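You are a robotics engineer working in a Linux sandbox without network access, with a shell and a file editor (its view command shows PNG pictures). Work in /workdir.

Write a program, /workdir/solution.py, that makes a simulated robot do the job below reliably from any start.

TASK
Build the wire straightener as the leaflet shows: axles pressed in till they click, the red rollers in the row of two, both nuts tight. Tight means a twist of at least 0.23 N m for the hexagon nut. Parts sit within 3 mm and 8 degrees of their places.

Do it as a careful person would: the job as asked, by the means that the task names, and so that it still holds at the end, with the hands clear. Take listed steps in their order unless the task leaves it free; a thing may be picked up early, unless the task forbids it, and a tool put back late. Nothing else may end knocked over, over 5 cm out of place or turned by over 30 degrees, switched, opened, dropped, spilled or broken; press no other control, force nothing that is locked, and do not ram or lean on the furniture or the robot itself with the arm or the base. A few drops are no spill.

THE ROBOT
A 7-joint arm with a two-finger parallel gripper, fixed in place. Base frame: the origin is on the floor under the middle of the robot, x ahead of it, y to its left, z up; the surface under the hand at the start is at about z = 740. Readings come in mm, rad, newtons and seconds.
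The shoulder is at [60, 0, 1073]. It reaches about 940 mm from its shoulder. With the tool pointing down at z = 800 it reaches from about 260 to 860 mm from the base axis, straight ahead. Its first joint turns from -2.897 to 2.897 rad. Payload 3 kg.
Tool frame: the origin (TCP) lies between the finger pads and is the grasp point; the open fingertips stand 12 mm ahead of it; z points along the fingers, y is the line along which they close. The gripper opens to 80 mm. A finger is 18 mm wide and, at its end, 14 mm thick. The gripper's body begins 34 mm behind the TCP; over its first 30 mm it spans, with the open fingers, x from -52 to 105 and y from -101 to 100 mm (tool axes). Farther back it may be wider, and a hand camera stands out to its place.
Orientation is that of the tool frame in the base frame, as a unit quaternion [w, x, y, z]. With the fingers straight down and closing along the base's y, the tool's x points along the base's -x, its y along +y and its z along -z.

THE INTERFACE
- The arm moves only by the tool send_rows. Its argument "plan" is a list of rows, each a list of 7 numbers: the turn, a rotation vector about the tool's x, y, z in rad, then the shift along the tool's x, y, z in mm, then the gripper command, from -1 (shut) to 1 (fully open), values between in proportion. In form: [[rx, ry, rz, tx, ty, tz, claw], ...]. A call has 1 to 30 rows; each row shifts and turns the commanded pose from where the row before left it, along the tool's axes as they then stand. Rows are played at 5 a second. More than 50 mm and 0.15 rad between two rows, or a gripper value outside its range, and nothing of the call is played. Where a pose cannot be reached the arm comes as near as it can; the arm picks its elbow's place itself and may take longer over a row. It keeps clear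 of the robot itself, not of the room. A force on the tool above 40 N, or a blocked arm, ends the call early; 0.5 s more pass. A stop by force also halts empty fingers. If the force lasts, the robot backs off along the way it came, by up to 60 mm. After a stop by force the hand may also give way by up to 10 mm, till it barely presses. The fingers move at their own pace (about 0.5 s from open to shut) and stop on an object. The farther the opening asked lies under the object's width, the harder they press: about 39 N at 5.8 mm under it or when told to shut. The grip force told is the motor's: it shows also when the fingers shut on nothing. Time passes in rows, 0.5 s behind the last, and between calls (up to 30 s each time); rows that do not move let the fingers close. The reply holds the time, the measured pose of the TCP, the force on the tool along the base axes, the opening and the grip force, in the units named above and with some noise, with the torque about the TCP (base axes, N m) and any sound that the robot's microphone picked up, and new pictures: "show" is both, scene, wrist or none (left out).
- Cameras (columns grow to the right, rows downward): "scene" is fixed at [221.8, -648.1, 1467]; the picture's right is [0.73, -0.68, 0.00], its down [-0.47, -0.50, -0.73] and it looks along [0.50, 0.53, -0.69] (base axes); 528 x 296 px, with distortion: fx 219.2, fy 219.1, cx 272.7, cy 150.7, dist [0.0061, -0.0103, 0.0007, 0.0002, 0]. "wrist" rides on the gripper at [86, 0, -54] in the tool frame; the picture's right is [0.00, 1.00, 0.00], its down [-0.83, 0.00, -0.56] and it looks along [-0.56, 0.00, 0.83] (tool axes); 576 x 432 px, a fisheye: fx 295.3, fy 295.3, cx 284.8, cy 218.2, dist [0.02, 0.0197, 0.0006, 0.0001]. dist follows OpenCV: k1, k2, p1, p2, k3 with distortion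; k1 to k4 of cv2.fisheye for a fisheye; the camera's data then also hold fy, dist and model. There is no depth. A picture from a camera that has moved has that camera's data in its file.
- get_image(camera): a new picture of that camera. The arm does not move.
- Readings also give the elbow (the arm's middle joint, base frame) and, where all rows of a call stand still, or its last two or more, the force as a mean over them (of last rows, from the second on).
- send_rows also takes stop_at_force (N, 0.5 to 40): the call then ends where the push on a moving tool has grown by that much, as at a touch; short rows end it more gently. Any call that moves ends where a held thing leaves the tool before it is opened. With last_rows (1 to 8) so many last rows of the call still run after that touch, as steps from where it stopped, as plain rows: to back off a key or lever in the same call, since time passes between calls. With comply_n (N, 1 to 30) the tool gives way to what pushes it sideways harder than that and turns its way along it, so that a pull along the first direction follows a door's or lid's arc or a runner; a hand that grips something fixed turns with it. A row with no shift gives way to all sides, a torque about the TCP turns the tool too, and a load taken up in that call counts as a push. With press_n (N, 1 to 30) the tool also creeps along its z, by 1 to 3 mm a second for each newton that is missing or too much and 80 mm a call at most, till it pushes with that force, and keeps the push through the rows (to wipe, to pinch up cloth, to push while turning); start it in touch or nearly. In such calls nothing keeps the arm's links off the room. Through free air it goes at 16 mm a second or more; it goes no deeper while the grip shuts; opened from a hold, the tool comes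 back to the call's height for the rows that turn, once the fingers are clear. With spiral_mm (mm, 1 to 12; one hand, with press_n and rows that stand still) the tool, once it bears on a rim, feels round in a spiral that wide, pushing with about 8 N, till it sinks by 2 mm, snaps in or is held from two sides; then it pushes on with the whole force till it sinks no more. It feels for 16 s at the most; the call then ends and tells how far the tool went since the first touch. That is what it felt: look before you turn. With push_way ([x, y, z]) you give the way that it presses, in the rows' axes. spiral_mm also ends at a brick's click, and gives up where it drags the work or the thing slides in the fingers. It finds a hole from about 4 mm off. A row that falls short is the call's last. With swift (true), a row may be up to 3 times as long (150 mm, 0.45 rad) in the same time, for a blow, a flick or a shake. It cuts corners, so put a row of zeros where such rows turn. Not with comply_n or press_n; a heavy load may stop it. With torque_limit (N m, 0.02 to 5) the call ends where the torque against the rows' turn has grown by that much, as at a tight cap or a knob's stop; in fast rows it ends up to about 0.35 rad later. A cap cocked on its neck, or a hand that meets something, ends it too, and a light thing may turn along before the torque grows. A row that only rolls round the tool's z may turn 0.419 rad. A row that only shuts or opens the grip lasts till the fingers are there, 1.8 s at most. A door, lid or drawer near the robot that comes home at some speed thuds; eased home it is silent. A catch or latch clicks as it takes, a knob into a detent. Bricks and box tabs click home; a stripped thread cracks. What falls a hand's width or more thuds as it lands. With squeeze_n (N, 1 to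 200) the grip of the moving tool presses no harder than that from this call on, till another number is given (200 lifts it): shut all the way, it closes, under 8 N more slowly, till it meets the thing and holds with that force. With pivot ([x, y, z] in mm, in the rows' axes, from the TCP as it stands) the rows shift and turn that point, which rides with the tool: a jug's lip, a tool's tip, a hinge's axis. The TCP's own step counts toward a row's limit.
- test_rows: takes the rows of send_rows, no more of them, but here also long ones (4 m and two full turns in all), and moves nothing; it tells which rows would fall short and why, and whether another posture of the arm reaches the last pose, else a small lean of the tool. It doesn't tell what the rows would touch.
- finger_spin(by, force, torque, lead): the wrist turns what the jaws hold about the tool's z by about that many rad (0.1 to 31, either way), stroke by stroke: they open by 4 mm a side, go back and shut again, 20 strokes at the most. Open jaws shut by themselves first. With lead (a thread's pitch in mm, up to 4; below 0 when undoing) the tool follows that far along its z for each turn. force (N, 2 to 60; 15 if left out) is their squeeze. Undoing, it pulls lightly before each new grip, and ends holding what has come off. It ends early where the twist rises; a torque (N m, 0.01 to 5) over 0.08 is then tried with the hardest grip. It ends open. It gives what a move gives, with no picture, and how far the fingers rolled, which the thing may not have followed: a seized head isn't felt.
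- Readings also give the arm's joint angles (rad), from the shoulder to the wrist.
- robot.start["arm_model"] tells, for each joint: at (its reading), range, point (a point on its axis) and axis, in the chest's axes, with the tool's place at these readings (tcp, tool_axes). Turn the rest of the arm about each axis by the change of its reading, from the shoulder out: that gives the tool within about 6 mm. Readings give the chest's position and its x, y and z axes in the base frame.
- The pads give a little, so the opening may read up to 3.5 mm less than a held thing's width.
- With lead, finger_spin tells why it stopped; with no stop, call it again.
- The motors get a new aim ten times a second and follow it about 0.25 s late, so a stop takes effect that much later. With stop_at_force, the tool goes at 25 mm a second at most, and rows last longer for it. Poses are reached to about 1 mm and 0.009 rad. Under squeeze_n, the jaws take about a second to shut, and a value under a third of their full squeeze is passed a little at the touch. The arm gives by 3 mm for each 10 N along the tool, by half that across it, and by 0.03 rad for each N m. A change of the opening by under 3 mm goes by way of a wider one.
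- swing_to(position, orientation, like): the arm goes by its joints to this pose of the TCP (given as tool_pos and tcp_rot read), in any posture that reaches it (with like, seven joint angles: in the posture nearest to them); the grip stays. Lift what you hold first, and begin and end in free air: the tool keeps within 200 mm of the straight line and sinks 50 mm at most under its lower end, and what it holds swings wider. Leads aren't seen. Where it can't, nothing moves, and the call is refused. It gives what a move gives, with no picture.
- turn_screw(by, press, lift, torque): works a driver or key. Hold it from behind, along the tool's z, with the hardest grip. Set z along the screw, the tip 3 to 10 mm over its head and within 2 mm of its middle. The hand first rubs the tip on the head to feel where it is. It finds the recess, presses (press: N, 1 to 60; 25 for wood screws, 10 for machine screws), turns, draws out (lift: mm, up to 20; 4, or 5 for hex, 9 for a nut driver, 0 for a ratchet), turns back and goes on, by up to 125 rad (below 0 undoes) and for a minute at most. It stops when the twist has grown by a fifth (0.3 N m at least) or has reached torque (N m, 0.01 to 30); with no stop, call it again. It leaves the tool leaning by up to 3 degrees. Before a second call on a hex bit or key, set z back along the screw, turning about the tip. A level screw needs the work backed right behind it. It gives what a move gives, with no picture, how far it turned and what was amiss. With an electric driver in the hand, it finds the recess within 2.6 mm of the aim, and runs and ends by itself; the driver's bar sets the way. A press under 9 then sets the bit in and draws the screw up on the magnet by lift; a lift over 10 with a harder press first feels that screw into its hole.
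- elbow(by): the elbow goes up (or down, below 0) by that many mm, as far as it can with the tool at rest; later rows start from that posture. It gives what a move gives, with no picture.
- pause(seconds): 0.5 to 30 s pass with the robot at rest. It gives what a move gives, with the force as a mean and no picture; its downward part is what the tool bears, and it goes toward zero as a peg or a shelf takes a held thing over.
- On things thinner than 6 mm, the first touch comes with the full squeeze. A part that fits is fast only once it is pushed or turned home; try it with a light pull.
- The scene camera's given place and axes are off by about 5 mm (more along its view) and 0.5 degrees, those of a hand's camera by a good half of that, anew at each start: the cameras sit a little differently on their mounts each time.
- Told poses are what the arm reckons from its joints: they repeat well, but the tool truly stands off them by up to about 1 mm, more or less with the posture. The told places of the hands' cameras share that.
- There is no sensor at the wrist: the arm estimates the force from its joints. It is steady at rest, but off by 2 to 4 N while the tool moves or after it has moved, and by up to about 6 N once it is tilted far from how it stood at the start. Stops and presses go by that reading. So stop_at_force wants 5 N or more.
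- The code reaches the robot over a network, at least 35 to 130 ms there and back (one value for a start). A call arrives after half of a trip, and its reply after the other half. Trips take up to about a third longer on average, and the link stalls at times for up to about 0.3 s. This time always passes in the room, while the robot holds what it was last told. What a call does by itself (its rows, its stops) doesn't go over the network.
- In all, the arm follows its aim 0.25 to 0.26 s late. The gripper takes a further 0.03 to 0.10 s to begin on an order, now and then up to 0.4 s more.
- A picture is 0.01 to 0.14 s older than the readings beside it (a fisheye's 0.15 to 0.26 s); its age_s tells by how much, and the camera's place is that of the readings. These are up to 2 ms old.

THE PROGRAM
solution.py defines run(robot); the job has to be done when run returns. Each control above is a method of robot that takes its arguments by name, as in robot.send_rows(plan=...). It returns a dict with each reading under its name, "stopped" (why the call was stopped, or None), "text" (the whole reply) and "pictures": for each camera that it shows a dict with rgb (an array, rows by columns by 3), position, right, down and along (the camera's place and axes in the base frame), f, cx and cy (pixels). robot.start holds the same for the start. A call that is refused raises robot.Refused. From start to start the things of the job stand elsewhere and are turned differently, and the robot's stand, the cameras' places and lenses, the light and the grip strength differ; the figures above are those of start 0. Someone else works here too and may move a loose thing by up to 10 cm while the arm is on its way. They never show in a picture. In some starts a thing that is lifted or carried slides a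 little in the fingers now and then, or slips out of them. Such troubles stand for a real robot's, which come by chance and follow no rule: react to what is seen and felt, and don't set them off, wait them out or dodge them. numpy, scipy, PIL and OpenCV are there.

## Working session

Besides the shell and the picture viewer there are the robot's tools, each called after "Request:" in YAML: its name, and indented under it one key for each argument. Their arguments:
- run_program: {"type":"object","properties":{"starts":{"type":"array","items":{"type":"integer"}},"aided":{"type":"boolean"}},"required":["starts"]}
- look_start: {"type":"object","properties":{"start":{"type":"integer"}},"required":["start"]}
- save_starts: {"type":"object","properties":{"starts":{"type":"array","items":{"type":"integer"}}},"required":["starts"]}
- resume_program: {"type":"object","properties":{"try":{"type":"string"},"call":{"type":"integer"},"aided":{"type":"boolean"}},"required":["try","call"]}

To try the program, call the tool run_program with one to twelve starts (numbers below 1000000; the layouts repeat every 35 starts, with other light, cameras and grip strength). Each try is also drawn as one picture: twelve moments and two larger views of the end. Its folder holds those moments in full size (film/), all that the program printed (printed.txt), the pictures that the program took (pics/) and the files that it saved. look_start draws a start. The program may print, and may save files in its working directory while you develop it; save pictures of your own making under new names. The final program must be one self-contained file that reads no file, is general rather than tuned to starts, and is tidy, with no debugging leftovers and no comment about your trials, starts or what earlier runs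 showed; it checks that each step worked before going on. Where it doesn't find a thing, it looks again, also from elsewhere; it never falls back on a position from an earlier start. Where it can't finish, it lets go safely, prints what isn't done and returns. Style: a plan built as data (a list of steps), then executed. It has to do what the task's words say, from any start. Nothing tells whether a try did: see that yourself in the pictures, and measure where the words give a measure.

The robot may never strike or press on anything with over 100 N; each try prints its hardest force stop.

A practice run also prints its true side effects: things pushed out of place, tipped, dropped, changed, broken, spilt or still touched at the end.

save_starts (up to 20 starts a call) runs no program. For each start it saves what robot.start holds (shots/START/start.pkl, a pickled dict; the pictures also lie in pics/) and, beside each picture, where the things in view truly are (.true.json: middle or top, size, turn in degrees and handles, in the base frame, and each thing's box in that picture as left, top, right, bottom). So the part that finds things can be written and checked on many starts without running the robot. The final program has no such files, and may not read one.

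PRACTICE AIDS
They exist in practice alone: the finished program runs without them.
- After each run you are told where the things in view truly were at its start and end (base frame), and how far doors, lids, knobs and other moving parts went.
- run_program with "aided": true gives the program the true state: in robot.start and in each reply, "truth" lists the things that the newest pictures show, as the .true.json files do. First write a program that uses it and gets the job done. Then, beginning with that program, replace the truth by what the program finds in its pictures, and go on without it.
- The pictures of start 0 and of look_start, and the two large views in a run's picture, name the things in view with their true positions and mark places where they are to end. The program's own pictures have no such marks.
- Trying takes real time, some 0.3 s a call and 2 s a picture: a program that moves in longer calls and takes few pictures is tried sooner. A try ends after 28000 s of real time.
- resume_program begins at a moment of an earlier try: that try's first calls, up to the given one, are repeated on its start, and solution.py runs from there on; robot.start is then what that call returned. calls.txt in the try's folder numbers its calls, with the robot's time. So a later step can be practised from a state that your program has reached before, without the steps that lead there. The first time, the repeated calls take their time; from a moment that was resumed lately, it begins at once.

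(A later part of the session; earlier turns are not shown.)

```bash
cd /workdir && cat src/60_build.py
```

```text
# Building

HOVER, HIGH = 900.0, 1045.0
CALM = 22.0
SIXTH = np.pi / 3


def eye(az, radius, lean):
    """The pose that puts the camera high over the bench at that bearing and distance."""
    pose = Pose(heading(az) * radius + 1130 * UP, az, lean)
    pose = pose.shifted(-pose.R @ [86, 0, -54])
    return pose.shifted(-heading(az) * max(apart(pose.p - 210 * pose.R[:, 2], SHOULDER) - 715, 0))


class Builder:
    def __init__(self, robot):
        self.arm = Arm(robot)
        self.scene = Scene()
        self.surveys = 0
        self.searches = 0
        self.set_back = False

    @property
    def cruise(self):
        """The height at which the hand, and what it holds, pass over the parts and the studs."""
        hold = self.arm.hold
        if not hold:
            return 920.0
        return STUD_TOP + 22 + (hold.part.foot[2] if hold.straight else 85)

    @property
    def pace(self):
        return CALM if self.arm.hold else 45.0

    def rise(self, z):
        if self.arm.p[2] < z - 2:
            self.arm.go(self.arm.aim.at(z), step=min(self.pace, 30))

    def travel(self, pose):
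        """Over the parts to the pose, drawing the hand in where something tall is in the way."""
        arm = self.arm
        self.rise(self.cruise)
        way = [pose.at(max(self.cruise, pose.p[2]))]
        tall = self.scene.fixtures[self.scene.fixtures[:, 2] > STUD_TOP]
        gaps = [clearance(on, 80, tall) for on in [arm.aim, *arm.path(way)]]
        if min(gaps) < min(30, gaps[0] - 3, gaps[-1] - 3):
            radius = min(np.hypot(*arm.p[:2]), np.hypot(*pose.p[:2]), 520)
            way[:0] = [end._replace(p=heading(azimuth(end.p)) * radius + end.p[2] * UP) for end in (arm.aim, way[0])]
        arm.go(*way, pose, step=self.pace)

    def look(self, pose):
        self.travel(pose)
        return self.arm.look()

    def choose(self, options):
        """The first of the options whose pose the arm can reach from above."""
        for option in options[:24]:
            if self.arm.reaches(option.pose.at(max(self.cruise, option.pose.p[2])), option.pose):
                return option
        return None

    def spot_bed(self):
        """The bed's rough place, seen from the nearest bearing or else from others."""
        self.rise(HIGH)
        for az in sorted(np.arange(-1.5, 1.6, 0.75), key=lambda az: abs(az - azimuth(self.arm.p))):
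            ground = Map([self.look(eye(az, 540, 0.45))], heading(az) * 540, 330, 4.0)
            bed, score = ground.slab(ground.share("blue", BED_TOP), BED_SIZE)
            if score > 0.7:
                return bed
        raise Setback("the bed is not to be seen")

    def prepare(self):
        """Finds the bed, corrects the camera's mount on it, and surveys the bench."""
        bed = self.spot_bed()
        az, over = azimuth(bed), at_height(bed, 950)
        self.travel(Pose(at_height(bed, HIGH), az))
        poses = [Pose(over, az), Pose(over, az + 1.5), Pose(over + heading(az) * 50, az, 0.5),
                 Pose(over - heading(az) * 90 - 20 * UP, az, -0.2), Pose(over, az - 1.5)]
        values, support = calibrate([self.look(pose) for pose in poses], bed)
        if support < 0.65:
            raise Setback("the views of the bed disagree")
        self.scene.bed, self.arm.mount = Frame(*values[:3]), values[3:]
        self.survey()

    def survey(self):
        """Looks over the whole bench, each time from somewhat different places."""
        shift = (0, 1, -1)[self.surveys % 3]
        self.surveys += 1
        az = azimuth(self.scene.bed) + 0.12 * shift
        self.rise(self.cruise)
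        self.arm.grip(80)
        inner = 440 + 40 * shift
        poses = [eye(az + by, inner, 0.5) for by in (0, -0.4, -0.8)]
        poses += [eye(az + by, 660, 0.3) for by in (-0.7, -0.35, 0, 0.35, 0.7)]
        poses += [eye(az + by, inner, 0.5) for by in (0.8, 0.4)]
        self.scene.read([self.look(pose) for pose in poses])

    def ways_to_take(self, part, others, least=2.5):
        return ranked(grasps(part), self.scene.around(part, others), least)

    def plan_grasp(self, parts):
        """A part and the way to take it: fallen parts come first, then those that are easiest."""
        scene = self.scene
        plans = [(part, options) for part in parts for options in [self.ways_to_take(part, scene.loose)] if options]
        plans.sort(key=lambda plan: (scene.in_doubt(plan[0]), plan[0].axis[2] > 0.9, plan[1][0].cost))
        for part, options in plans:
            option = self.choose(options)
            if option:
                return part, option
        return None

    def plan_clearing(self, parts):
        """A standing part that keeps the hand from one of these, and the way to take it."""
        movable = [part for part in self.scene.loose if part.upright and part.kind in (*ROUND, SPANNER)]
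        for part in parts:
            def blockers(option):
                return [other for other in movable
                        if other is not part and clearance(option.pose, option.opening, other.points) < 5]

            options = self.ways_to_take(part, [other for other in self.scene.loose if other not in movable])
            option = self.choose(sorted(options, key=lambda option: option.cost + 60 * len(blockers(option))))
            plan = option and self.plan_grasp(blockers(option))
            if plan:
                return plan
        return None

    def plan_shifting(self, parts):
        """A fallen part, the stroke that soonest rolls or drags it into reach, and the fingertips' pose on it."""
        scene = self.scene
        ways = [(part, quarter) for part in parts if not part.upright for quarter in range(4)]
        for distance in range(15, 300, 15):
            for part, quarter in list(ways):
                way = heading(part.place.yaw + quarter * np.pi / 2)
                moved = Part(part.kind, part.foot + distance * way, part.R)
                cloud = scene.around(moved, [other for other in scene.loose if other is not part])
                if moved.place.covers([part.kind.height - 8, 2 * part.kind.radius - 2], cloud).any():
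                    ways.remove((part, quarter))
                elif ranked(grasps(moved), cloud, least=6):
                    ways.remove((part, quarter))
                    stroke = way * (22 if quarter % 2 else min(distance, 60))
                    cloud = scene.around(part, scene.loose)
                    option = self.choose(ranked(touches(part, way), np.vstack([cloud, cloud - stroke]), least=1.5))
                    if option:
                        return part, stroke, option.pose
        return None

    def plan_uncovering(self, kind):
        """The way to take the spanner off its rest, if searches for a part have been in vain: it may lie under it."""
        self.searches += 1
        plan = self.searches > 2 and self.plan_grasp([part for part in self.scene.spanner if self.scene.on_rest(part)])
        if not plan:
            raise Setback(f"no {kind.name} is to be seen within reach")
        return plan

    def inspect(self, part, grasp):
        """Looks at the part from two sides, and notes exactly where it is."""
        above = grasp._replace(lean=float(np.clip(grasp.lean, -0.5, 0.3)))
        distance = (max(HOVER, grasp.p[2] + 90) - grasp.p[2]) / np.cos(above.lean)
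        above = above.shifted(-distance * above.R[:, 2])
        asides = [above.shifted(30 * UP + side * above.R[:, 1]) for side in (50, -50)]
        aside = max(asides, key=lambda pose: min(clearance(pose, 80, self.scene.fixtures), 30)
                    - 0.01 * apart(pose.p, self.arm.p))
        views = [self.look(aside)]
        self.arm.go(above)
        views.append(self.arm.look())
        found, support = locate(views, part, self.scene.known)
        if support < 0.45:
            self.scene.doubted.append(part)
            raise Setback(f"the {part.kind.name} is not where it seemed to be")
        part.foot, part.R = found.foot, found.R

    def approach(self, pose, part, opening):
        """Brings the fingers down to just over the part."""
        arm = self.arm
        arm.grip(opening)
        above = pose.shifted(max(part.points[:, 2].max() + 14 - lowest(pose), 0) * UP)
        if abs(pose.yaw - arm.yaw) + abs(pose.lean - arm.aim.lean) > 0.3 or apart(pose.p, arm.p) > 15:
            self.travel(pose.at(self.cruise))
        arm.go(pose.at(max(arm.p[2], above.p[2])), above, step=CALM)

    def shift(self, part, stroke, pose):
        """Moves a fallen part by one stroke of the fingertips; across its length it rolls half as far."""
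        arm = self.arm
        self.approach(pose, part, 0)
        arm.move(pose.shifted(-4 * UP), step=3, stop_at_force=6)
        arm.go(arm.aim.shifted(-1.5 * UP))
        arm.move(arm.aim.shifted(stroke), step=3, stop_at_force=15)
        arm.go(arm.aim.shifted(6 * UP), step=2)
        gone = (arm.p - pose.p) * [1, 1, 0]
        part.foot = part.foot + (gone + part.axis * (gone @ part.axis)) / 2
        self.rise(self.cruise)
        arm.grip(80)
        self.inspect(part, pose.shifted(gone))

    def pick(self, part, option):
        """Closes the fingers on the part; False if a close look shows that the hand has no room."""
        arm = self.arm
        self.inspect(part, option.pose)
        plan = self.plan_grasp([part])
        if not plan:
            return False
        _, grasp, opening, hold = plan[1]
        self.approach(grasp, part, opening)
        arm.move(grasp, step=10, stop_at_force=9)
        if arm.p[2] > grasp.p[2] + 2.5:
            self.scene.doubted.append(part)
            raise Setback(f"the hand met something on its way to the {part.kind.name}")
        arm.grip(0)
        if abs(arm.opening - hold.width + 0.3) > 2.2:
            arm.grip(opening)
            self.scene.doubted.append(part)
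            raise Setback(f"the fingers did not close on the {part.kind.name}")
        hold.part.foot += (grasp.p - arm.p) @ grasp.R * [1, 0, 1]
        arm.hold = hold
        self.scene.loose.remove(part)
        return True

    def follow_hold(self, view):
        """Corrects how the part sits in the fingers."""
        arm = self.arm
        if arm.hold.kind not in (NUT, SPANNER):
            found, support = fit_held(view, arm.held)
            if support > 0.4:
                arm.hold = Hold(found, arm.p, arm.R)

    def plan_parking(self):
        """A free spot for the held part, from which it is easy to take again, and the pose for it."""
        hold, scene = self.arm.hold, self.scene
        cloud = scene.cloud(scene.loose, PLAN)
        things = cKDTree(cloud[:, :2])
        reach = np.linalg.norm(scene.room - SHOULDER[:2], axis=1)
        worth = np.minimum(things.query(scene.room)[0], 125) - 0.04 * np.linalg.norm(scene.room - self.arm.p[:2], axis=1)
        worth -= np.maximum(np.abs(reach - 550) - 150, 0)
        for spot in scene.room[np.argsort(-worth)[:900:30]]:
            around, options = near(cloud, spot), []
            for yaw in yaws_round(spot, 0, np.pi / 6):
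                pose = hold.resting(spot, yaw)
                part = hold.at(pose.p, pose.R)
                if things.query(part.points[:, :2])[0].min() > 15:
                    again = [Option(0, pose, 0)] if part.upright else ranked(grasps(part), around)
                    options += [Option(option.cost, pose, hold.width + 14) for option in again[:1]]
            option = self.choose(ranked(options, around)[:4])
            if option:
                return spot, option.pose
        raise Setback(f"there is no room to put the {hold.kind.name} down")

    def set_down(self, pose, floor):
        """Lowers the held part onto that floor by feel, and lets go."""
        arm = self.arm
        arm.go(pose.at(self.cruise), pose.shifted(15 * UP), step=CALM)
        arm.move(pose.shifted(-5 * UP), step=3, stop_at_force=6)
        part = arm.held
        arm.release(arm.hold.width + 16)
        rested = (Part.standing if part.upright else Part.lying)(part.kind, part.place, floor)
        self.scene.loose.append(rested.reversed() if part.inverted else rested)
        self.rise(self.cruise)

    def park(self):
        """Puts the held part down on the bench."""
        self.rise(self.cruise)
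        spot, pose = self.plan_parking()
        self.follow_hold(self.look(pose.at(self.cruise)))
        self.set_down(self.arm.hold.resting(spot, pose.yaw), TABLE)

    def seat_options(self, target):
        """The poses in which the hand can hold its part where the target is."""
        hold = self.arm.hold
        turns = (hold.yaw_for(target.place.yaw), 2 * np.pi) if hold.kind in FLAT else ()
        options = [Option(0, hold.pose(target.foot, yaw), hold.width + 12) for yaw in yaws_round(target.foot, *turns)]
        cloud = near(self.scene.cloud(self.scene.loose), target.foot)
        beside = np.linalg.norm(cloud[:, :2] - target.foot[:2], axis=1) > 13
        return ranked(options, cloud[beside & (cloud[:, 2] > target.floor + 1)], least=0.5)

    def line_up(self, step):
        """Brings the part over its seat and looks at both; returns the tool's pose on the seat."""
        arm, kind = self.arm, step.kind
        option = self.choose(self.seat_options(self.scene.seated(step)))
        if not option:
            raise Setback(f"the hand cannot bring the {kind.name} to its seat")
        view = self.look(option.pose.at(self.cruise))
        self.follow_hold(view)
        if not self.scene.follow_bed([view.without([arm.held])]):
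            raise Setback("the bed is no longer where it was")
        if not arm.hold.straight:
            raise Setback(f"the {kind.name} has turned in the fingers")
        seat = min((option.pose for option in self.seat_options(self.scene.seated(step))),
                   key=lambda pose: abs(pose.yaw - option.pose.yaw), default=option.pose)
        arm.go(seat.at(self.cruise), step=CALM)
        arm.go(seat.shifted((kind.mouth + 5 - kind.seat) * UP), step=CALM)
        return seat

    def lower(self, end):
        """Lowers the part to the pose by feel, seeking the way in if it stops short; True if it got there."""
        arm = self.arm
        for _ in range(3):
            arm.move(end._replace(p=at_height(arm.aim.p, end.p[2] - 2.5)), step=5, stop_at_force=8)
            if arm.p[2] < end.p[2] + 3:
                return True
            before = arm.p[2]
            arm.press(8, spiral_mm=5)
            if arm.p[2] > before - 2:
                break
        return arm.p[2] < end.p[2] + 3

    def press_home(self):
        """Presses an axle in till it clicks; without a click, a light pull has to show that it is fast."""
        arm = self.arm
        for force in (22, 28):
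            arm.press(force)
            if arm.clicked:
                return True
        arm.press(2)
        return not arm.move(arm.aim.shifted(10 * UP), step=2, stop_at_force=13)

    def mount(self, step):
        """Fits the held part; False if it is an axle that does not click, and so has to be turned over."""
        arm, kind = self.arm, step.kind
        for _ in range(3):
            seat = self.line_up(step)
            arm.clicked = False
            if not self.lower(seat.shifted(kind.thread * UP)):
                continue
            if kind is NUT:
                self.screw_down(step, seat)
                return True
            if kind is not AXLE:
                arm.press(10)
                if abs(arm.p[2] - seat.p[2]) > 3:
                    continue
            elif not self.press_home():
                self.rise(self.cruise)
                arm.hold = Hold(arm.held.reversed(), arm.p, arm.R)
                return False
            arm.release(arm.hold.width + 12)
            return True
        raise Setback(f"the {kind.name} did not go home")

    def swing_room(self, step):
        """The yaws, whole sixths of a turn apart, between which the hand can turn a nut on its stud."""
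        arm = self.arm
        clear = np.array([option.pose.yaw for option in self.seat_options(self.scene.seated(step))])
        first = last = arm.aim.yaw
        for way in (1, -1) * 5:
            yaw = (first if way > 0 else last) + way * SIXTH
            if first - last < 4.5 * SIXTH and np.any(np.abs(clear - yaw) < 0.1) and arm.reaches(arm.aim._replace(yaw=yaw)):
                first, last = max(first, yaw), min(last, yaw)
        return first, min(last, first - SIXTH)

    def screw_down(self, step, seat):
        """Turns the nut on, stroke by stroke, till its corners force the hardest grip open."""
        arm = self.arm
        stud, flats = arm.p, arm.opening
        first, last = self.swing_room(step)
        turned, forced = 0.0, 0

        def take_anew():
            arm.release(28)
            arm.roll(first - arm.aim.yaw)
            arm.grip(0)
            arm.move(arm.aim._replace(p=at_height(stud, seat.p[2] + max(NUT.thread - turned * PITCH / (2 * np.pi), 0.5))))

        while forced < 2:
            turned += first - last
            if turned > 85:
                raise Setback("the nut does not get tight")
            take_anew()
            openings = []
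            for angle in (last - first + SIXTH / 2, -SIXTH / 2):
                arm.roll(angle)
                openings.append(arm.opening)
            forced = forced + 1 if max(openings) > flats + 0.8 else 0
        take_anew()
        self.tighten(flats)
        arm.release(28)

    def tighten(self, flats):
        """Turns on slowly, and lingers where the corners begin to lift the fingers: the twist is greatest there."""
        arm = self.arm
        for _ in range(15):
            before = arm.opening
            arm.roll(-SIXTH / 15)
            if before < arm.opening < flats + 1.5:
                arm.rest(25)

    def make_room(self):
        """Moves those parts aside that the build would shut in."""
        for _ in range(6):
            parts = [part for part in self.scene.loose if self.scene.shut_in(part)]
            plan = self.plan_grasp(parts) or self.plan_clearing(parts)
            if not plan:
                return
            if self.pick(*plan):
                self.park()

    def carry_out(self, step):
        """Takes a part, if need be freeing it or setting it or others down on the way, and fits it."""
        for _ in range(30):
            parts = [part for part in self.scene.loose if part.kind is step.kind]
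            plan = self.plan_grasp(parts) or self.plan_clearing(parts)
            stroke = not plan and self.plan_shifting(parts)
            if stroke:
                self.shift(*stroke)
                continue
            if not plan:
                self.scene.doubted += parts
            if self.pick(*(plan or self.plan_uncovering(step.kind))):
                if self.arm.hold.kind is step.kind and self.arm.hold.straight and self.mount(step):
                    self.scene.done.append(step)
                    self.searches = 0
                    return
                self.park()
        raise Setback(f"no good hold was found on the {step.kind.name}")

    def put_back(self):
        """Lays the spanner on its rest again, if it had to be moved."""
        scene = self.scene
        if scene.rest is None or any(map(scene.on_rest, scene.spanner)):
            return
        plan = self.plan_grasp(scene.spanner)
        if not plan or not self.pick(*plan):
            raise Setback("the spanner is not to be seen within reach")
        option = self.choose(self.seat_options(Part.standing(SPANNER, scene.rest, REST_TOP)))
        if not option:
            raise Setback("the hand cannot bring the spanner to its rest")
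        self.travel(option.pose.at(self.cruise))
        self.set_down(option.pose, REST_TOP)
        self.inspect(scene.spanner[0], option.pose)

    def recover(self):
        """Frees the hand and looks round; a part that was lost over its seat may have dropped onto it."""
        scene = self.scene
        if scene.bed is None:
            return
        if self.arm.hold:
            self.park()
        for seated in map(scene.seated, PLAN[len(scene.done):][:1]):
            if apart(self.arm.p, seated.foot) < 15:
                scene.loose.append(Part(seated.kind, seated.foot + seated.kind.thread * UP, seated.R))
        self.survey()

    def attempt(self, action, tries):
        """Does the action, taking stock anew after each setback; False if it keeps failing."""
        for _ in range(tries):
            try:
                if self.set_back:
                    self.recover()
                action()
                self.set_back = False
                return True
            except Setback as setback:
                self.set_back = True
                print(f"Setback: {setback}")
        return False

    def withdraw(self):
        """Puts down what the hand still holds, and takes the hand clear."""
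        try:
            if self.arm.hold:
                self.park()
            self.rise(self.cruise)
            self.travel(eye(azimuth(self.arm.p), 440, 0.5))
        except Setback as setback:
            print(f"The hand could not withdraw: {setback}")


def run(robot):
    builder = Builder(robot)
    if builder.attempt(builder.prepare, tries=3):
        builder.attempt(builder.make_room, tries=4)
        for step in PLAN:
            if not builder.attempt(partial(builder.carry_out, step), tries=10):
                break
        if not builder.attempt(builder.put_back, tries=4):
            print("Not done: the spanner is not back on its rest")
    for step in PLAN[len(builder.scene.done):]:
        print(f"Not done: {step.kind.name} at {step.seat} on the bed")
    builder.withdraw()
```

```bash
cd /workdir && cat src/40_scene.py src/45_hand.py
```

```text
class Scene:
    """What stands where: the bed with what is fitted, the loose parts, and the things to keep off."""

    def __init__(self):
        self.bed = None
        self.done = []
        self.loose = []
        self.doubted = []
        self.fixtures = np.zeros((0, 3))
        self.room = np.zeros((0, 2))
        self.centre = None
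        self.bare = None
        self.rest = None

    def wanted(self, kind):
        return sum(step.kind is kind for step in PLAN[len(self.done):])

    @property
    def spanner(self):
        """The spanner as a list of one part, which is empty while it is not to be seen."""
        return [part for part in self.loose if part.kind is SPANNER]

    def on_rest(self, part):
        return self.rest is not None and apart(part.middle, self.rest) < 12

    def seated(self, step):
        return Part.standing(step.kind, self.bed.shifted(step.seat), step.kind.seat)

    def assembly(self, steps):
        return [self.seated(step) for step in [*(Step(STUD, stud) for stud in STUDS), *steps]]

    def cloud(self, loose, steps=None):
        """Points on everything that the hand could touch, with these parts loose and these fitted."""
        parts = loose + self.assembly(self.done if steps is None else steps)
        bed = pillars(self.bed.world(grid(BED_SIZE), 0), BED_TOP)
        return np.vstack([self.fixtures, bed, *(part.points for part in parts)])

    def around(self, part, loose, steps=None):
        """The points near a part that stand up from its floor, without its own."""
        cloud = near(self.cloud([other for other in loose if other is not part], steps), part.middle)
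        return cloud[cloud[:, 2] > part.floor + 1]

    def shut_in(self, part):
        """Whether the build will have put the part out of the hand's reach when its turn comes."""
        turn = max((k for k, step in enumerate(PLAN) if step.kind is part.kind), default=0)
        return not ranked(grasps(part), self.around(part, [], PLAN[:turn]), least=7)

    @property
    def known(self):
        return self.assembly(self.done) + [part for part in self.loose if not self.in_doubt(part)]

    def in_doubt(self, part):
        return sum(other.kind is part.kind and other.upright == part.upright
                   and apart(other.middle, part.middle) < 10 for other in self.doubted)

    def missing(self, kind):
        return self.wanted(kind) - sum(part.kind is kind and not self.in_doubt(part) for part in self.loose)

    def follow_bed(self, views, spans=(5, 3, 2)):
        """Corrects the bed's place; False unless the views show it about where it was."""
        views = [view.without(self.assembly(self.done) + self.loose) for view in views]
        bed, support = fit_bed(views, self.bed, HOLES[len(self.done):], spans)
        if support > 0.4:
            self.bed = bed
        return support > 0.4

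    def find_bed(self, views):
        if not self.follow_bed(views):
            ground = Map(views, self.bed, 320, 4.0)
            close = np.linalg.norm(ground.places - self.bed[:2], axis=-1) < 140
            bed, _ = ground.slab(ground.share("blue", BED_TOP), BED_SIZE, close)
            self.bed = bed._replace(yaw=self.bed.yaw + wrap(bed.yaw - self.bed.yaw, np.pi))
            self.follow_bed(views, (12, 8, 4, 2))

    def read(self, views):
        """Finds the bed, the loose parts and the things round them in views of the whole bench."""
        earlier, self.loose = self.loose, []
        self.find_bed(views)
        self.centre = self.centre or self.bed
        ground = Map(views, self.centre, 784)
        bench = ground.bench()
        on_bed = self.bed.covers(BED_SIZE + 8, ground.places)
        area, on_rack = self._note_large_things(views, bench & ~on_bed, ground.places)
        for kind in (RED, SILVER, LINER, SPACER):
            self._note_standing(ground, kind, area)
        self._note_likeliest(views, self._standing_guesses(ground, AXLE, RACK_FLOOR, on_rack), 0.2)
        area = self._note_spanner(views, area & ~on_rack, ground.places)
        self._note_likeliest(views, self._standing_guesses(self._rest_of(views), NUT, TABLE, area), 0.5)
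        for kind in (*ROUND, NUT, PLATE):
            if self.missing(kind) > 0 and self.bare is not None:
                floors = [(TABLE, area & self.bare), (BED_TOP, on_bed), (RACK_TOP, on_rack)]
                guesses = [(part, 1 / (1 + 2 * self.in_doubt(part))) for part in earlier if part.kind is kind]
                guesses += self._stray_guesses(views, kind, floors)
                self._note_likeliest(views, guesses, 0.3 if kind is NUT else 0.06)
        self._note_clutter(self._rest_of(views), bench, area)

    def _rest_of(self, views):
        """A map of what the views show beside the known parts."""
        return Map([view.without(self.known) for view in views], self.centre, 784)

    def _note_large_things(self, views, area, places):
        """Notes the leaflet, the plate and the rack; returns the area left over and that of the rack."""
        rough = Map(views, self.centre, 784, 4.0)
        self.fixtures = np.zeros((0, 3))
        leaflet, score = rough.leaflet(azimuth(self.bed), area[::2, ::2])
        if score > 0.5:
            sheet = np.dstack(np.mgrid[0:160:8, -220:221:10]).reshape(-1, 2)
            self.fixtures = pillars(leaflet.world(sheet, 0), TABLE + 12 + np.minimum(1.8 * sheet[:, 0], 258))
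            area = area & ~leaflet.shifted([200, 0]).covers([404, 430], places)
        plate, score = rough.slab(rough.share("steel", TABLE + 6), PLATE_SIZE, area[::2, ::2])
        if score > 0.5 and self.wanted(PLATE):
            self.loose.append(Part.standing(PLATE, plate, TABLE))
            area = area & ~plate.covers(PLATE_SIZE + 10, places)
        rack, score = rough.slab(rough.share("rack", RACK_TOP), RACK_SIZE, area[::2, ::2])
        if score < 0.3:
            return area, np.zeros_like(area)
        self.fixtures = np.vstack([self.fixtures, pillars(rack.world(grid(RACK_SIZE), 0), RACK_TOP)])
        return area, rack.covers(RACK_SIZE + 12, places)

    def _note_spanner(self, views, area, places):
        """Notes the spanner and its rest, on which it lies at first; returns the area left over."""
        rough = Map([view.without(self.known) for view in views], self.centre, 784, 4.0)
        fits = [Fit(None, 0.0)]
        for floor in (REST_TOP, TABLE)[:1 + (self.rest is not None)]:
            place, score = rough.slab(rough.share("steel", floor + 4), (SPANNER_SIZE[0], 20), area[::2, ::2], 12)
            fits += [locate(views, Part.standing(SPANNER, place, floor), [])] * (score > 0.25)
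        spanner, support = best_of(fits)
        if support > 0.45:
            self.loose.append(spanner)
            self.rest = self.rest or spanner.place
        if self.rest is None:
            return area
        self.fixtures = np.vstack([self.fixtures, self.rest.world(grid(REST_SIZE), REST_TOP)])
        return area & ~self.rest.covers(REST_SIZE + 12, places)

    def _free(self, ground, area, doubted_too=False):
        """The area less the places of the loose parts."""
        taken = np.zeros(area.shape, np.uint8)
        for part in self.loose:
            if doubted_too or not self.in_doubt(part):
                cells = ((part.points[:, :2] - ground.corner) / ground.pitch).round().astype(np.int32)
                cv2.fillConvexPoly(taken, cv2.convexHull(cells), 1)
        return area & (cv2.dilate(taken, ground.disc(16)) == 0)

    def _standing_guesses(self, ground, kind, floor, area):
        score = ground.likeness(kind, floor) * self._free(ground, area)
        return [(Part.standing(kind, place, floor), score)
                for place, score in ground.peaks(score, 2 * kind.radius + 4, 0.25)[:8]]

    def _stray_guesses(self, views, kind, floors):
        """Parts that may have fallen onto these floors, upright or on their side, with their scores."""
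        ground, guesses = self._rest_of(views), []
        for floor, area in floors:
            if kind.marks:
                guesses += self._standing_guesses(ground, kind, floor, area)[:4]
            area = self._free(ground, area)
            for _ in range(2 * (kind in ROUND)):
                part, score = ground.fallen(kind, floor, area)
                guesses += [(part, 3 * score)] * (score > 0.2)
                area &= ~part.place.covers([2 * kind.height, 2 * kind.radius + 20], ground.places)
        return guesses

    def _note_standing(self, ground, kind, area):
        for part, score in self._standing_guesses(ground, kind, TABLE, area):
            if score > 0.5 and self.missing(kind) > 0:
                self.loose.append(part)

    def _note_likeliest(self, views, guesses, least):
        """Notes the missing parts from the guesses that edges bear out best."""
        fits = []
        for part, score in sorted(guesses, key=lambda guess: -guess[1]):
            if score > least and sum(fit.support > score for fit in fits) < self.missing(part.kind):
                found, support = locate(views, part, self.known)
                fits.append(Fit(found, score * support ** 2))
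        for part, worth in sorted(fits, key=lambda fit: -fit.support):
            new = all(apart(part.middle, other.middle) > 11 for other in self.loose)
            if worth > least and new and self.missing(part.kind) > 0:
                self.loose.append(part)

    def _note_clutter(self, ground, bench, area):
        """Cartons count as high, all else that is not bare bench as low."""
        sparse = np.zeros_like(area)
        sparse[::4, ::4] = True
        lids = (ground.share("carton", TABLE + 85) > 0.5) & (np.linalg.norm(ground.places, axis=-1) > 500)
        lids = cv2.morphologyEx(lids.astype(np.uint8), cv2.MORPH_OPEN, ground.disc(44))
        high = (cv2.dilate(lids, ground.disc(16)) > 0) & (ground.share("bench", TABLE) < 0.5)
        inner = cv2.erode(self._free(ground, area, doubted_too=True).astype(np.uint8), ground.disc(10)) > 0
        low = (ground.share("foreign", TABLE) > 0.65) & inner & ~high
        self.fixtures = np.vstack([self.fixtures, pillars(ground.cells(high & sparse), TABLE + 95),
                                   pillars(ground.cells(low)[::4], TABLE + 35)])
        if self.bare is None:
            self.bare = cv2.dilate((low | high).astype(np.uint8), ground.disc(14)) == 0
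        self.room = ground.cells((cv2.erode(bench.astype(np.uint8), ground.disc(140)) > 0) & sparse)
# Planning grasps

LEANS = np.linspace(-0.6, 0.6, 13)
UPPER_ARM, FOREARM, WRIST_RADIUS = 326.6, 392.8, 60.0
Option = namedtuple("Option", "cost pose opening hold", defaults=[None])


def hand_boxes(opening):
    """The hand as boxes that run back along the tool: x from, x to, |y| from, |y| to, z of the front."""
    pad = opening / 2
    return np.array([[-9.3, 9.3, pad, pad + 15, 12], [-10.5, 10.5, pad, pad + 20, -6],
                     [-11, 11, pad, pad + 27, -22], [-23, 23, 0, 102, -35], [-33, 33, 0, 102, -60],
                     [-53, 0, 0, 18, -47], [75, 115, 0, 16, -50], [0, 115, 0, 25, -85],
                     [-55, 55, 0, 95, -112], [-75, 75, 0, 100, -200]])


def wrist(pose):
    """Points along the axis of the arm's wrist, which stands off the tool's axis towards the base."""
    along = pose.R[:, 2]
    back = pose.p - 207 * along
    inwards = heading(azimuth(SHOULDER - back))
    inwards = inwards - along * (inwards @ along)
    inwards /= np.linalg.norm(inwards)
    return back + 88 * inwards + np.outer([-60, 0, 60], np.cross(along, inwards))


def clearance(pose, opening, cloud):
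    """The least gap between the hand and the points."""
    x, y, z = ((cloud - pose.p) @ pose.R).T
    boxes = hand_boxes(opening)[:, :, None]
    dx = np.maximum(np.maximum(boxes[:, 0] - x, x - boxes[:, 1]), 0)
    dy = np.maximum(np.maximum(boxes[:, 2] - np.abs(y), np.abs(y) - boxes[:, 3]), 0)
    dz = np.maximum(z - boxes[:, 4], 0)
    return min(np.sqrt((dx ** 2 + dy ** 2 + dz ** 2).min(initial=1e4)),
               cdist(cloud, wrist(pose)).min(initial=1e3) - WRIST_RADIUS)


def lowest(pose):
    """The height of the hand's lowest corner; all but the fingers get a margin."""
    boxes = hand_boxes(0)
    heights = boxes[:, :2] * pose.R[2, 0] + boxes[:, 4:] * pose.R[2, 2]
    heights[3:] -= 3
    return pose.p[2] + heights.min()


def near(cloud, place, reach=330):
    return cloud[np.linalg.norm(cloud[:, :2] - np.array(place[:2]), axis=1) < reach]


def wrist_bend(pose):
    """The angle of the arm's sixth joint, from the triangle of upper arm and forearm."""
    line = wrist(pose)[1] - SHOULDER
    span = np.linalg.norm(line)
    corner = np.arccos(min((FOREARM ** 2 + span ** 2 - UPPER_ARM ** 2) / (2 * FOREARM * span), 1))
    return 1.36 - corner + np.arcsin(line[2] / span) - np.arcsin(pose.R[:, 2] @ heading(azimuth(line)))


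def strain(pose):
    """How awkward the pose is for the arm: stretched, cramped or twisted."""
    back = pose.p - 210 * pose.R[:, 2]
    reach = apart(back, SHOULDER)
    twist = pose.yaw - azimuth(back - SHOULDER)
    if not (255 < reach < 810 and -2.5 < twist < 4.0):
        return np.inf
    if wrist(pose)[:, 2].min() < TABLE + WRIST_RADIUS + 20 or wrist_bend(pose) < -0.5:
        return np.inf
    stretched = max(reach - 780 + 35 * abs(pose.lean), 0) + max(305 - reach, 0)
    return 0.6 * stretched + 1.5 * abs(twist) + 12 * max(-1.7 - twist, twist - 3.2, 0)


def ranked(options, cloud, least=2.5):
    """The handiest options that keep clear of the points, the best first."""
    options = [option._replace(cost=option.cost + strain(option.pose)) for option in options]
    options = sorted((option for option in options if np.isfinite(option.cost)), key=lambda option: option.cost)
    gaps = ((option, clearance(option.pose, option.opening, cloud)) for option in options)
    clear = (option._replace(cost=option.cost + 120 / min(gap, 18)) for option, gap in gaps if gap > least)
    return sorted(islice(clear, 40), key=lambda option: option.cost)


def yaws_round(place, offset=0.0, period=np.pi / 12):
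    """The tool's yaws, a period apart, over the wrist's whole range at that place."""
    first = azimuth(place) - 3.0
    return np.arange(first + (offset - first) % period, first + 7.5, period)


class Hold:
    """A part in the fingers, in the tool's frame."""

    def __init__(self, part, p, R):
        self.kind = part.kind
        self.part = Part(part.kind, (part.foot - p) @ R, R.T @ part.R)
        lengthwise = self.kind is PLATE and abs(self.part.R[1, 0]) > 0.7
        self.width = HANDLE_SIZE[0] if lengthwise else 2.0 * self.kind.radius
        self.slant = float(np.arctan2(self.part.axis[0], -self.part.axis[2]))

    def at(self, p, R):
        """The part as it is with the tool at that place."""
        return Part(self.kind, p + R @ self.part.foot, R @ self.part.R)

    def pose(self, foot, yaw):
        """The tool's pose that stands the part upright on that point."""
        pose = Pose(foot, yaw, self.slant)
        return pose.shifted(-pose.R @ self.part.foot)

    def yaw_for(self, yaw):
        """The tool's yaw that gives the part this one."""
        pose = self.pose(np.zeros(3), 0.0)
        return yaw - self.at(pose.p, pose.R).place.yaw

    def resting(self, spot, yaw):
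        """The tool's pose that sets the part on the bench: upright if it can, else on its side or its head."""
        quarters = 0 if self.stands else 1 if abs(self.slant) < 2.7 else 2
        lean = self.slant - np.sign(self.slant) * quarters * (np.pi / 2 + self.kind.flange / self.kind.height)
        pose = Pose(np.zeros(3), yaw, lean)
        part = self.at(pose.p, pose.R)
        return pose.shifted(at_height(spot - part.middle[:2], TABLE - min(part.floor, lowest(pose))))

    @property
    def straight(self):
        return abs(self.slant) < (0.15 if self.kind in ROUND else 0.08)

    @property
    def stands(self):
        return abs(self.slant) < 1.15 and lowest(self.pose(np.zeros(3), 0.0)) > -0.5

    @property
    def overlap(self):
        """The length over which the pads bear on a round part."""
        x, _, z = self.part.world(np.arange(1, self.kind.height - 1)[:, None] * UP).T
        return np.count_nonzero((np.abs(x) < 9) & (z > -9) & (z < 12))


def grasps(part):
    """The options for taking a part; those cost more after which it has to be taken anew.

    A nut or a fallen part may be taken a little askew, as it turns to the closing fingers.
    """
    kind, place, floor = part.kind, part.place, part.floor
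    askew = (0, 0.25, -0.25) if kind is NUT or not part.upright else [0]
    if part.inverted:
        period = np.pi / 12
        ways = product([part], [place.yaw], [(kind.height - kind.grip, 0)], (-0.85, -1.0))
    elif part.upright:
        period = {PLATE: np.pi / 2, SPANNER: np.pi, NUT: np.pi / 3}.get(kind, np.pi / 12)
        depths = [(kind.grip, 0), (4, 12)] if kind in ROUND else [(kind.grip, 0)]
        ways = product([part], [place.yaw], depths, [0.0] if kind in FLAT else LEANS)
    else:
        period = 2 * np.pi
        shares = [(0.28, 0), (0.2, 4), (0.1, 15), (0.5, 0)] + [(0.72, 10)] * (kind.flange > 0)
        ways = product([part] if kind.flange else [part, part.reversed()], [place.yaw, place.yaw + np.pi],
                       [(share * kind.height, cost) for share, cost in shares], np.arange(-0.5, 1.06, 0.125))
    for held, yaw, (depth, cost), lean in ways:
        pose = Pose(held.foot + held.axis * (kind.height - depth), yaw, lean)
        pose = pose.shifted(max(floor + 0.8 - lowest(pose), 0) * UP)
        hold = Hold(held, pose.p, pose.R)
        if kind in ROUND and (hold.overlap < 9 or clearance(pose, hold.width + 18, held.points) < 2):
            continue
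        if part.upright:
            cost += 100 * abs(lean) + 20 * (not hold.straight)
        else:
            cost += 30 * abs(lean) + 100 * (not hold.stands) + 80 * (held is not part)
        for square in yaws_round(place, yaw, period):
            hold = Hold(held, pose.p, pose._replace(yaw=square).R) if kind in FLAT else hold
            for turn in askew:
                yield Option(cost + 80 * abs(turn), pose._replace(yaw=square + turn), hold.width + 18, hold)
            if kind in ROUND:
                yield Option(cost + 25, pose._replace(yaw=square), hold.width + 8, hold)


def touches(part, way):
    """The options for setting the shut fingertips on top of a fallen part, to roll or drag it that way."""
    for share, behind, lean in product((0.5, 0.3, 0.7, 0.1, 0.9), (5, 0), LEANS[::2]):
        top = part.foot + part.axis * share * part.kind.height + part.kind.radius * UP - behind * way
        for yaw in yaws_round(top, azimuth(way), np.pi / 6):
            pose = Pose(top, yaw, lean)
            tip = pose.R @ [-9 * np.sign(round(lean, 3)), 0, 12]
            yield Option(60 * abs(lean) + 20 * abs(share - 0.5) - behind, pose.shifted(-tip), 0)
```

```bash
cd /workdir && cat dev/n3.py dev/hook.py; ls dev runs; cat tmp/ed.py tmp/lg.py
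```

```text
def run(robot):
    arm = Arm(robot)
    c = np.array([532.0, 266.0, 853.8]); y0 = arm.yaw + 0.5; Y = [y0 + np.radians(16)]
    def to(yaw, **k): arm.go(Pose(c, yaw), **k)
    def shut(sq=200):
        arm.claw = -1.0; arm.rest(1 if sq == 200 else 6, squeeze_n=sq)
    def nut(tag):
        arm.release(34); to(Y[0]); D = []
        shut(7)
        for a in (0.1, 0.16, 0.22, 0.28, 0.34, 0, -0.1, -0.16, -0.22, -0.28, -0.34):
            to(Y[0] + a); D.append((arm.yaw, arm.opening))
        D = np.array(D)
        r = least_squares(lambda v: v[1] + 19.6 * np.cos(np.pi / 6 - np.abs(D[:, 0] - v[0])) - D[:, 1], [Y[0], 0])
        Y[0] = r.x[0]
        print(tag, round(np.degrees(Y[0] - y0), 1), np.round([r.x[1], r.fun.std()], 2))
        arm.claw = -0.15; arm.rest(3, squeeze_n=200); to(Y[0])
        return Y[0]
    def slides(sq, n):
        for k in range(n):
            shut(sq); to(Y[0] - 0.25, turn=0.012); arm.release(26); to(Y[0])
    nut('start'); y = nut('again')
    for rep in range(2):
        slides(200, 3); y = nut('slides')
    shut()
    for k in range(8):
        to(y - 0.2, turn=0.05); to(y - 0.03, turn=0.1)
    y = nut('rocking')
    for a in (0.12, 0.22):
        to(y - a)
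        for k in range(6):
            arm.release(50); arm.grip(0)
        y = nut(f'hammer {a}')
    for rep in range(3):
        shut(); arm.press(25)
        arm._send([[0, 0, 0.012, 0, 0, 0, -1]] * 25, press_n=25); arm.press(2)
        y = nut('pressed')
    for rep in range(3):
        shut(); to(y + 0.3, turn=0.02); y = nut('undo')
    for sq in (12, 12, 18, 18, 200, 200, 200):
        slides(sq, 2); y = nut(f'slides {sq}')


# ---- dev hook
import sys as _sys, pickle as _pk, time as _time
_L = open('log.txt', 'w'); _LOOKS = []; _N = [0]; _PRE = []; _TRUTH = {}
def _log(*a):
    print(*a, file=_L, flush=True)
def _f(x):
    if isinstance(x, Pose): return f'Pose({np.round(x.p,1).tolist()},{x.yaw:.2f},{x.lean:.2f})'
    if isinstance(x, Frame): return f'({x.x:.1f},{x.y:.1f},{np.degrees(x.yaw):.1f})'
    if isinstance(x, Part): return f'{x.kind.name}@{_f(x.place)}' + (f'z{x.floor:.0f}' if abs(x.floor-742) > 3 else '') + ('' if x.axis[2] > 0.999 else f'ax{x.axis[2]:.3f}')
    if isinstance(x, Kind): return x.name
    if isinstance(x, View): return f'V{getattr(x,"n",0)}'
    if isinstance(x, Hold): return f'Hold({x.kind.name},{_f(x.part.foot)},{x.slant:.3f})'
    if isinstance(x, (list, tuple)): return '[' + ' '.join(map(_f, x[:22])) + ']'
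    if isinstance(x, np.ndarray): return str(np.round(x, 2).tolist()) if x.size < 12 else 'arr'
    if isinstance(x, float): return f'{x:.2f}'
    if callable(x) or isinstance(x, (Builder, Scene, Map, Arm)): return ''
    return str(x)[:60]
class _Spy:
    def __init__(s, r): s._r = r; s.start = r.start; s.Refused = r.Refused
    def __getattr__(s, name):
        def call(**k):
            _N[0] += 1
            for h in _PRE: h(name, k)
            r = getattr(s._r, name)(**k)
            if r.get('truth') and k.get('show'): _TRUTH[_N[0]] = r['truth']
            who = []; f = _sys._getframe(1)
            while f and len(who) < 3:
                if f.f_code.co_name not in ('w', 'move', 'rest', 'go', '_send', '<genexpr>', '_look', '<listcomp>'): who.append(f.f_code.co_name)
                f = f.f_back
            s.who = '<'.join(who)
            if name == 'test_rows':
                if 'would fall short' in r: _log(f'  #{_N[0]} test', r['text'][:110])
                return r
            t = [l for l in r['text'].split('\n') if not l.startswith(('joint', 'elbow', 'chest', 'tcp_rot', 'stops so', 'time_s', 'tool_pos', 'wrist_force', 'moment', 'opening', 'finger_force', 'picture', 'mean force'))]
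            o = {a: b for a, b in k.items() if a not in ('plan', 'show', 'push_way')}
            _log(f'  #{_N[0]} t{r.get("time_s")} {s.who} n{len(k.get("plan",[]))} {o or ""} p{_f(np.array(r["tool_pos"]))} F{_f(np.array(r["wrist_force"]))} Mz{r["moment"][2]} o{r["opening"]} g{r["finger_force"]}', ' ; '.join(t)[:260])
            if 'crack' in r['text']: print('CRACK', _N[0])
            return r
        return call
def _spy(owner, name, after=None):
    get = (lambda: owner[name]) if isinstance(owner, dict) else (lambda: getattr(owner, name))
    old = get()
    def w(*a, **k):
        t = _time.process_time()
        r = old(*a, **k)
        t = _time.process_time() - t
        _log(name, _f(a), '->', _f(r), after(*a) if after else '', f'cpu{t:.1f}' if t > 1 else '')
        return r
    if isinstance(owner, dict): owner[name] = w
    else: setattr(owner, name, w)
_old_look = Arm.look
def _pp(q): return (q.kind.name, q.foot.copy(), q.R.copy())
def _look(self, *a):
    v = _old_look(self, *a); v.n = _N[0]
    b = _B[0]
    _LOOKS.append(dict(n=v.n, who=self.robot.who, p=v.tool_p, R=v.tool_R, opening=v.opening, mount=self.mount, bed=b.scene.bed and tuple(b.scene.bed), done=len(b.scene.done), truth=_TRUTH.pop(v.n, None),
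                       held=self.hold and _pp(self.held), parts=[_pp(q) for q in b.scene.loose], doubted=[_pp(q) for q in b.scene.doubted], fixtures=b.scene.fixtures if 'survey' not in self.robot.who else None))
    _pk.dump(_LOOKS, open('looks.pkl', 'wb'))
    return v
Arm.look = _look
_B = [None]
_old_init = Builder.__init__
def _init(self, robot): _B[0] = self; _old_init(self, _Spy(robot))
Builder.__init__ = _init
for _n in ('fit_standing', 'calibrate', 'fit_held', 'fit_lying', 'fit_bed'):
    if _n in globals(): _spy(globals(), _n)
for _n in ('plan_grasp', 'plan_clearing', 'plan_parking', 'plan_shifting', 'shift', 'line_up', 'spot_bed', 'park', 'carry_out', 'press_home', 'lower'):
    if hasattr(Builder, _n): _spy(Builder, _n)
_spy(Builder, 'pick', lambda s, *a: _f(s.arm.hold))
_spy(Scene, 'read', lambda s, *a: _f(s.loose) + _f(s.bed))
_spy(Map, 'peaks'); _spy(Map, 'match')
_old_sb = Setback.__init__
def _sb(self, *a): _log('SETBACK', *a); print('#', _N[0], end=' '); _old_sb(self, *a)
Setback.__init__ = _sb
dev:
base.py
cam.py
drop.py
e1.py
e2.py
e3.py
e4.py
e5.py
e6.py
e7.py
e8.py
e9.py
f1.py
hook.py
n1.py
n2.py
n3.py
off.py
prep.py

runs:
002_start1
004_start0
005_start0
006_start0
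007_start0
008_start0
009_start3
010_start0
011_start0
012_start1
012_start2
012_start3
012_start4
012_start5
012_start6
013_start0
014_start0
015_start1
015_start2
016_start1
016_start3
016_start4
016_start5
016_start6
016_start7
017_start0
018_start8
018_start9
019_start8
020_start8
021_start2
021_start3
022_start2
022_start3
023_start0
024_start8
024_start9
025_start10
025_start11
025_start12
025_start13
025_start14
025_start8
026_start50
026_start51
026_start52
026_start53
026_start54
026_start55
026_start56
026_start57
026_start58
026_start59
027_start60
027_start61
027_start62
027_start63
027_start64
027_start65
027_start66
027_start67
027_start68
027_start69
028_start13
029_start13
def sub(f,a,b):
    f='/workdir/src/'+f; s=open(f).read(); assert s.count(a)==1,(f,a,s.count(a)); open(f,'w').write(s.replace(a,b))
def cut(f,a,b,new):
    f='/workdir/src/'+f; s=open(f).read(); i=s.index(a); j=s.index(b,i) if b else len(s); open(f,'w').write(s[:i]+new+s[j:])
import sys,re
# lg.py run from to [filter]
run=sys.argv[1];a=int(sys.argv[2]);b=int(sys.argv[3]);pat=sys.argv[4] if len(sys.argv)>4 else None
n=0
for l in open(f'/workdir/runs/{run}/log.txt'):
    m=re.match(r'\s+#(\d+)',l)
    if m: n=int(m[1])
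    if not a<=n<=b: continue
    if pat:
        if not re.search(pat,l): continue
    elif re.search(r'survey|^peaks|^match|look<_look|travel<|rise<(?!.*stopped)',l): continue
    l=re.sub(r'<\w+<\w+','',l); l=l.replace("the commanded pose now lies on the row's line, as far along as the tool got",'').replace('; the commanded pose is now the measured one','').replace('stop_at_force','saf')
    l=re.sub(r"(plan_grasp|plan_clearing|plan_rolling) .* -> ",r"\1 ",l); l=re.sub(r"^read .*?(\S+ \S*@\S*ax0).*",r"read \1",l)
    print(l.strip()[:210])
```

```bash
cd /workdir && cat runs/029_start13/printed.txt | head -40; python3 tmp/lg.py 025_start13 700 760 | cut -c1-170
```

```text
start 16.4 [-0.31  0.06]
again 16.6 [-0.28  0.06]
slides 14.2 [-0.27  0.09]
slides 12.8 [-0.2   0.06]
rocking 11.4 [-0.27  0.08]
hammer 0.12 11.2 [-0.28  0.06]
hammer 0.22 11.2 [-0.28  0.05]
pressed 8.0 [-0.28  0.09]
pressed 5.2 [-0.26  0.11]
pressed 3.1 [-0.28  0.07]
undo 4.2 [-0.27  0.09]
undo 4.9 [-0.28  0.09]
undo 5.7 [-0.28  0.08]
slides 12 6.4 [-0.29  0.07]
slides 12 6.4 [-0.27  0.05]
slides 18 6.3 [-0.28  0.06]
slides 18 6.2 [-0.28  0.05]
slides 200 5.8 [-0.3   0.07]
slides 200 5.6 [-0.25  0.12]
slides 200 4.7 [-0.27  0.1 ]
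#700 t1074.5 take_anew n1  p[531.4, 265.4, 857.7] F[3.9, -2.2, 0.1] Mz-0.01 o16.6 g25.1
#701 t1077.0 roll n10  p[533.7, 266.2, 856.8] F[11.5, 1.8, -0.3] Mz-0.08 o16.6 g24.7
#702 t1078.1 roll n2  p[533.5, 265.7, 856.7] F[10.6, -0.3, 0.8] Mz0.11 o16.6 g24.7
#703 t1079.8 grip n1  p[533.5, 265.7, 856.7] F[2.0, 1.4, 1.4] Mz0.13 o28.6 g0.2
#704 t1082.6 roll n11  p[530.9, 266.4, 856.9] F[1.2, 1.2, 1.7] Mz-0.02 o28.6 g0.1
#705 t1083.5 grip n1  p[531.5, 265.7, 857.0] F[2.4, -0.6, 1.8] Mz-0.14 o16.6 g25.1
#706 t1084.2 take_anew n1  p[531.5, 265.7, 857.0] F[2.3, -1.1, 3.7] Mz-0.19 o16.6 g24.9
#707 t1086.8 roll n10  p[533.4, 266.1, 856.0] F[10.4, 2.1, -0.2] Mz-0.09 o16.6 g24.9
#708 t1087.8 roll n2  p[533.1, 265.7, 855.9] F[11.3, -1.8, 1.2] Mz-0.04 o16.6 g24.7
#709 t1089.6 grip n1  p[532.8, 266.0, 855.7] F[1.4, 1.7, 1.8] Mz-0.02 o28.6 g0.0
#710 t1092.4 roll n11  p[530.5, 266.4, 856.1] F[1.8, 0.8, 0.7] Mz-0.1 o28.6 g0.0
#711 t1093.3 grip n1  p[530.9, 265.3, 856.4] F[3.5, -1.4, 1.1] Mz-0.11 o16.3 g25.4
#712 t1094.0 take_anew n1  p[530.9, 265.3, 856.4] F[0.8, -3.6, 3.7] Mz-0.08 o16.3 g25.1
#713 t1096.6 roll n10  p[533.7, 266.1, 855.4] F[12.1, 0.7, 0.6] Mz-0.21 o16.3 g25.0
#714 t1097.8 roll n2  p[533.6, 265.4, 855.4] F[9.9, -0.9, 2.1] Mz0.04 o16.3 g25.3
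#715 t1099.1 grip n1  p[533.6, 265.5, 855.4] F[1.4, 1.6, 2.0] Mz-0.05 o28.3 g0.1
#716 t1101.9 roll n11  p[530.6, 266.4, 855.4] F[2.1, 0.7, 0.5] Mz-0.09 o28.3 g0.1
#717 t1102.8 grip n1  p[531.3, 265.4, 855.5] F[2.8, -1.7, -0.1] Mz-0.18 o16.3 g25.0
#718 t1103.6 take_anew n1  p[531.3, 265.4, 855.5] F[0.6, -3.2, 2.5] Mz-0.22 o16.3 g25.2
#719 t1106.1 roll n10  p[531.1, 266.1, 855.0] F[4.4, -2.0, 4.2] Mz-0.1 o18.2 g25.1
#720 t1107.1 roll n2  p[530.0, 267.5, 855.3] F[2.7, 2.4, 2.4] Mz-0.29 o17.8 g25.4
#721 t1108.0 grip n1  p[530.8, 267.0, 854.2] F[2.3, 0.5, -0.3] Mz-0.12 o27.6 g0.2
#722 t1110.8 roll n11  p[530.7, 267.0, 853.9] F[2.4, 0.9, -0.3] Mz-0.07 o27.6 g0.1
#723 t1111.7 grip n1  p[531.5, 265.8, 854.1] F[3.9, -0.4, -0.2] Mz-0.43 o18.0 g25.0
#724 t1112.4 take_anew n1  p[531.5, 265.7, 854.1] F[2.3, -3.3, 0.7] Mz-0.25 o18.0 g25.3
#725 t1115.0 roll n10  p[531.8, 266.2, 853.7] F[4.5, -1.1, -0.2] Mz0.18 o18.5 g25.2
#726 t1115.9 roll n2  p[531.2, 266.7, 853.4] F[1.1, -2.0, 1.5] Mz-0.03 o18.0 g25.5
#727 t1117.2 grip n1  p[531.2, 266.7, 853.4] F[1.9, -0.4, 1.9] Mz0.12 o27.8 g0.0
#728 t1119.9 roll n11  p[531.5, 266.6, 853.8] F[1.7, 1.3, 0.0] Mz0.04 o27.8 g0.0
#729 t1120.9 grip n1  p[532.1, 265.7, 853.9] F[3.5, -1.8, 0.4] Mz-0.05 o18.0 g25.0
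#730 t1121.6 take_anew n1  p[532.1, 265.7, 853.9] F[3.5, -2.0, 0.3] Mz-0.02 o18.0 g24.9
#731 t1122.4 roll n1  p[532.2, 265.8, 853.9] F[2.2, -0.2, 1.0] Mz-0.18 o17.5 g24.8
#732 t1123.1 roll n1  p[532.1, 265.8, 853.9] F[2.6, 1.2, 0.9] Mz-0.36 o17.3 g24.7
#733 t1123.9 roll n1  p[532.1, 265.8, 853.9] F[1.9, 2.0, 1.1] Mz-0.13 o16.6 g25.3
#734 t1124.6 roll n1  p[532.0, 265.7, 853.9] F[2.2, 1.3, 2.0] Mz0.23 o16.8 g25.7
#735 t1130.2 tighten n25  p[532.0, 265.8, 853.9] F[1.4, 0.4, 2.5] Mz0.11 o16.8 g24.7
#736 t1130.9 roll n1  p[532.0, 265.8, 853.9] F[1.7, -0.4, 2.0] Mz0.22 o17.0 g25.1
#737 t1136.5 tighten n25  p[532.0, 265.8, 853.9] F[2.3, 0.4, 1.3] Mz-0.02 o17.0 g25.1
#738 t1137.2 roll n1  p[532.0, 265.8, 853.9] F[1.7, 0.1, 1.0] Mz0.12 o17.5 g25.0
#739 t1142.8 tighten n25  p[532.0, 265.8, 853.8] F[0.8, 0.7, 0.9] Mz0.09 o17.5 g25.1
#740 t1143.5 roll n1  p[532.0, 265.9, 853.8] F[1.7, 0.5, 0.8] Mz0.04 o18.0 g25.2
#741 t1149.0 tighten n25  p[532.0, 265.9, 853.8] F[1.4, -0.1, 0.9] Mz0.01 o18.0 g24.5
#742 t1149.8 roll n1  p[532.0, 265.9, 853.8] F[2.1, 0.1, 0.7] Mz-0.04 o18.2 g24.7
#743 t1150.5 roll n1  p[532.0, 266.0, 853.8] F[2.6, 0.9, 0.1] Mz0.03 o18.5 g25.0
#744 t1151.3 roll n1  p[532.1, 266.0, 853.8] F[1.7, 1.1, 1.2] Mz0.01 o18.7 g25.2
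#745 t1152.0 roll n1  p[532.0, 266.0, 853.8] F[2.2, 2.1, 0.4] Mz0.0 o18.7 g25.3
#746 t1152.8 roll n1  p[532.1, 266.1, 853.8] F[2.4, 1.4, -0.3] Mz0.07 o18.7 g25.1
#747 t1153.5 roll n1  p[532.0, 266.1, 853.8] F[1.2, 1.9, -0.7] Mz0.13 o18.7 g25.4
#748 t1154.3 roll n1  p[532.0, 266.1, 853.8] F[1.8, 1.7, 0.5] Mz0.07 o18.5 g25.1
#749 t1155.0 roll n1  p[532.0, 266.2, 853.8] F[1.9, 2.0, 1.8] Mz-0.08 o18.2 g25.0
#750 t1156.0 grip n1  p[532.0, 266.2, 853.8] F[1.8, 1.9, 1.6] Mz-0.11 o28.1 g0.1
carry_out [ [nut [128.0, 0.0]]] -> None  cpu2.3
```

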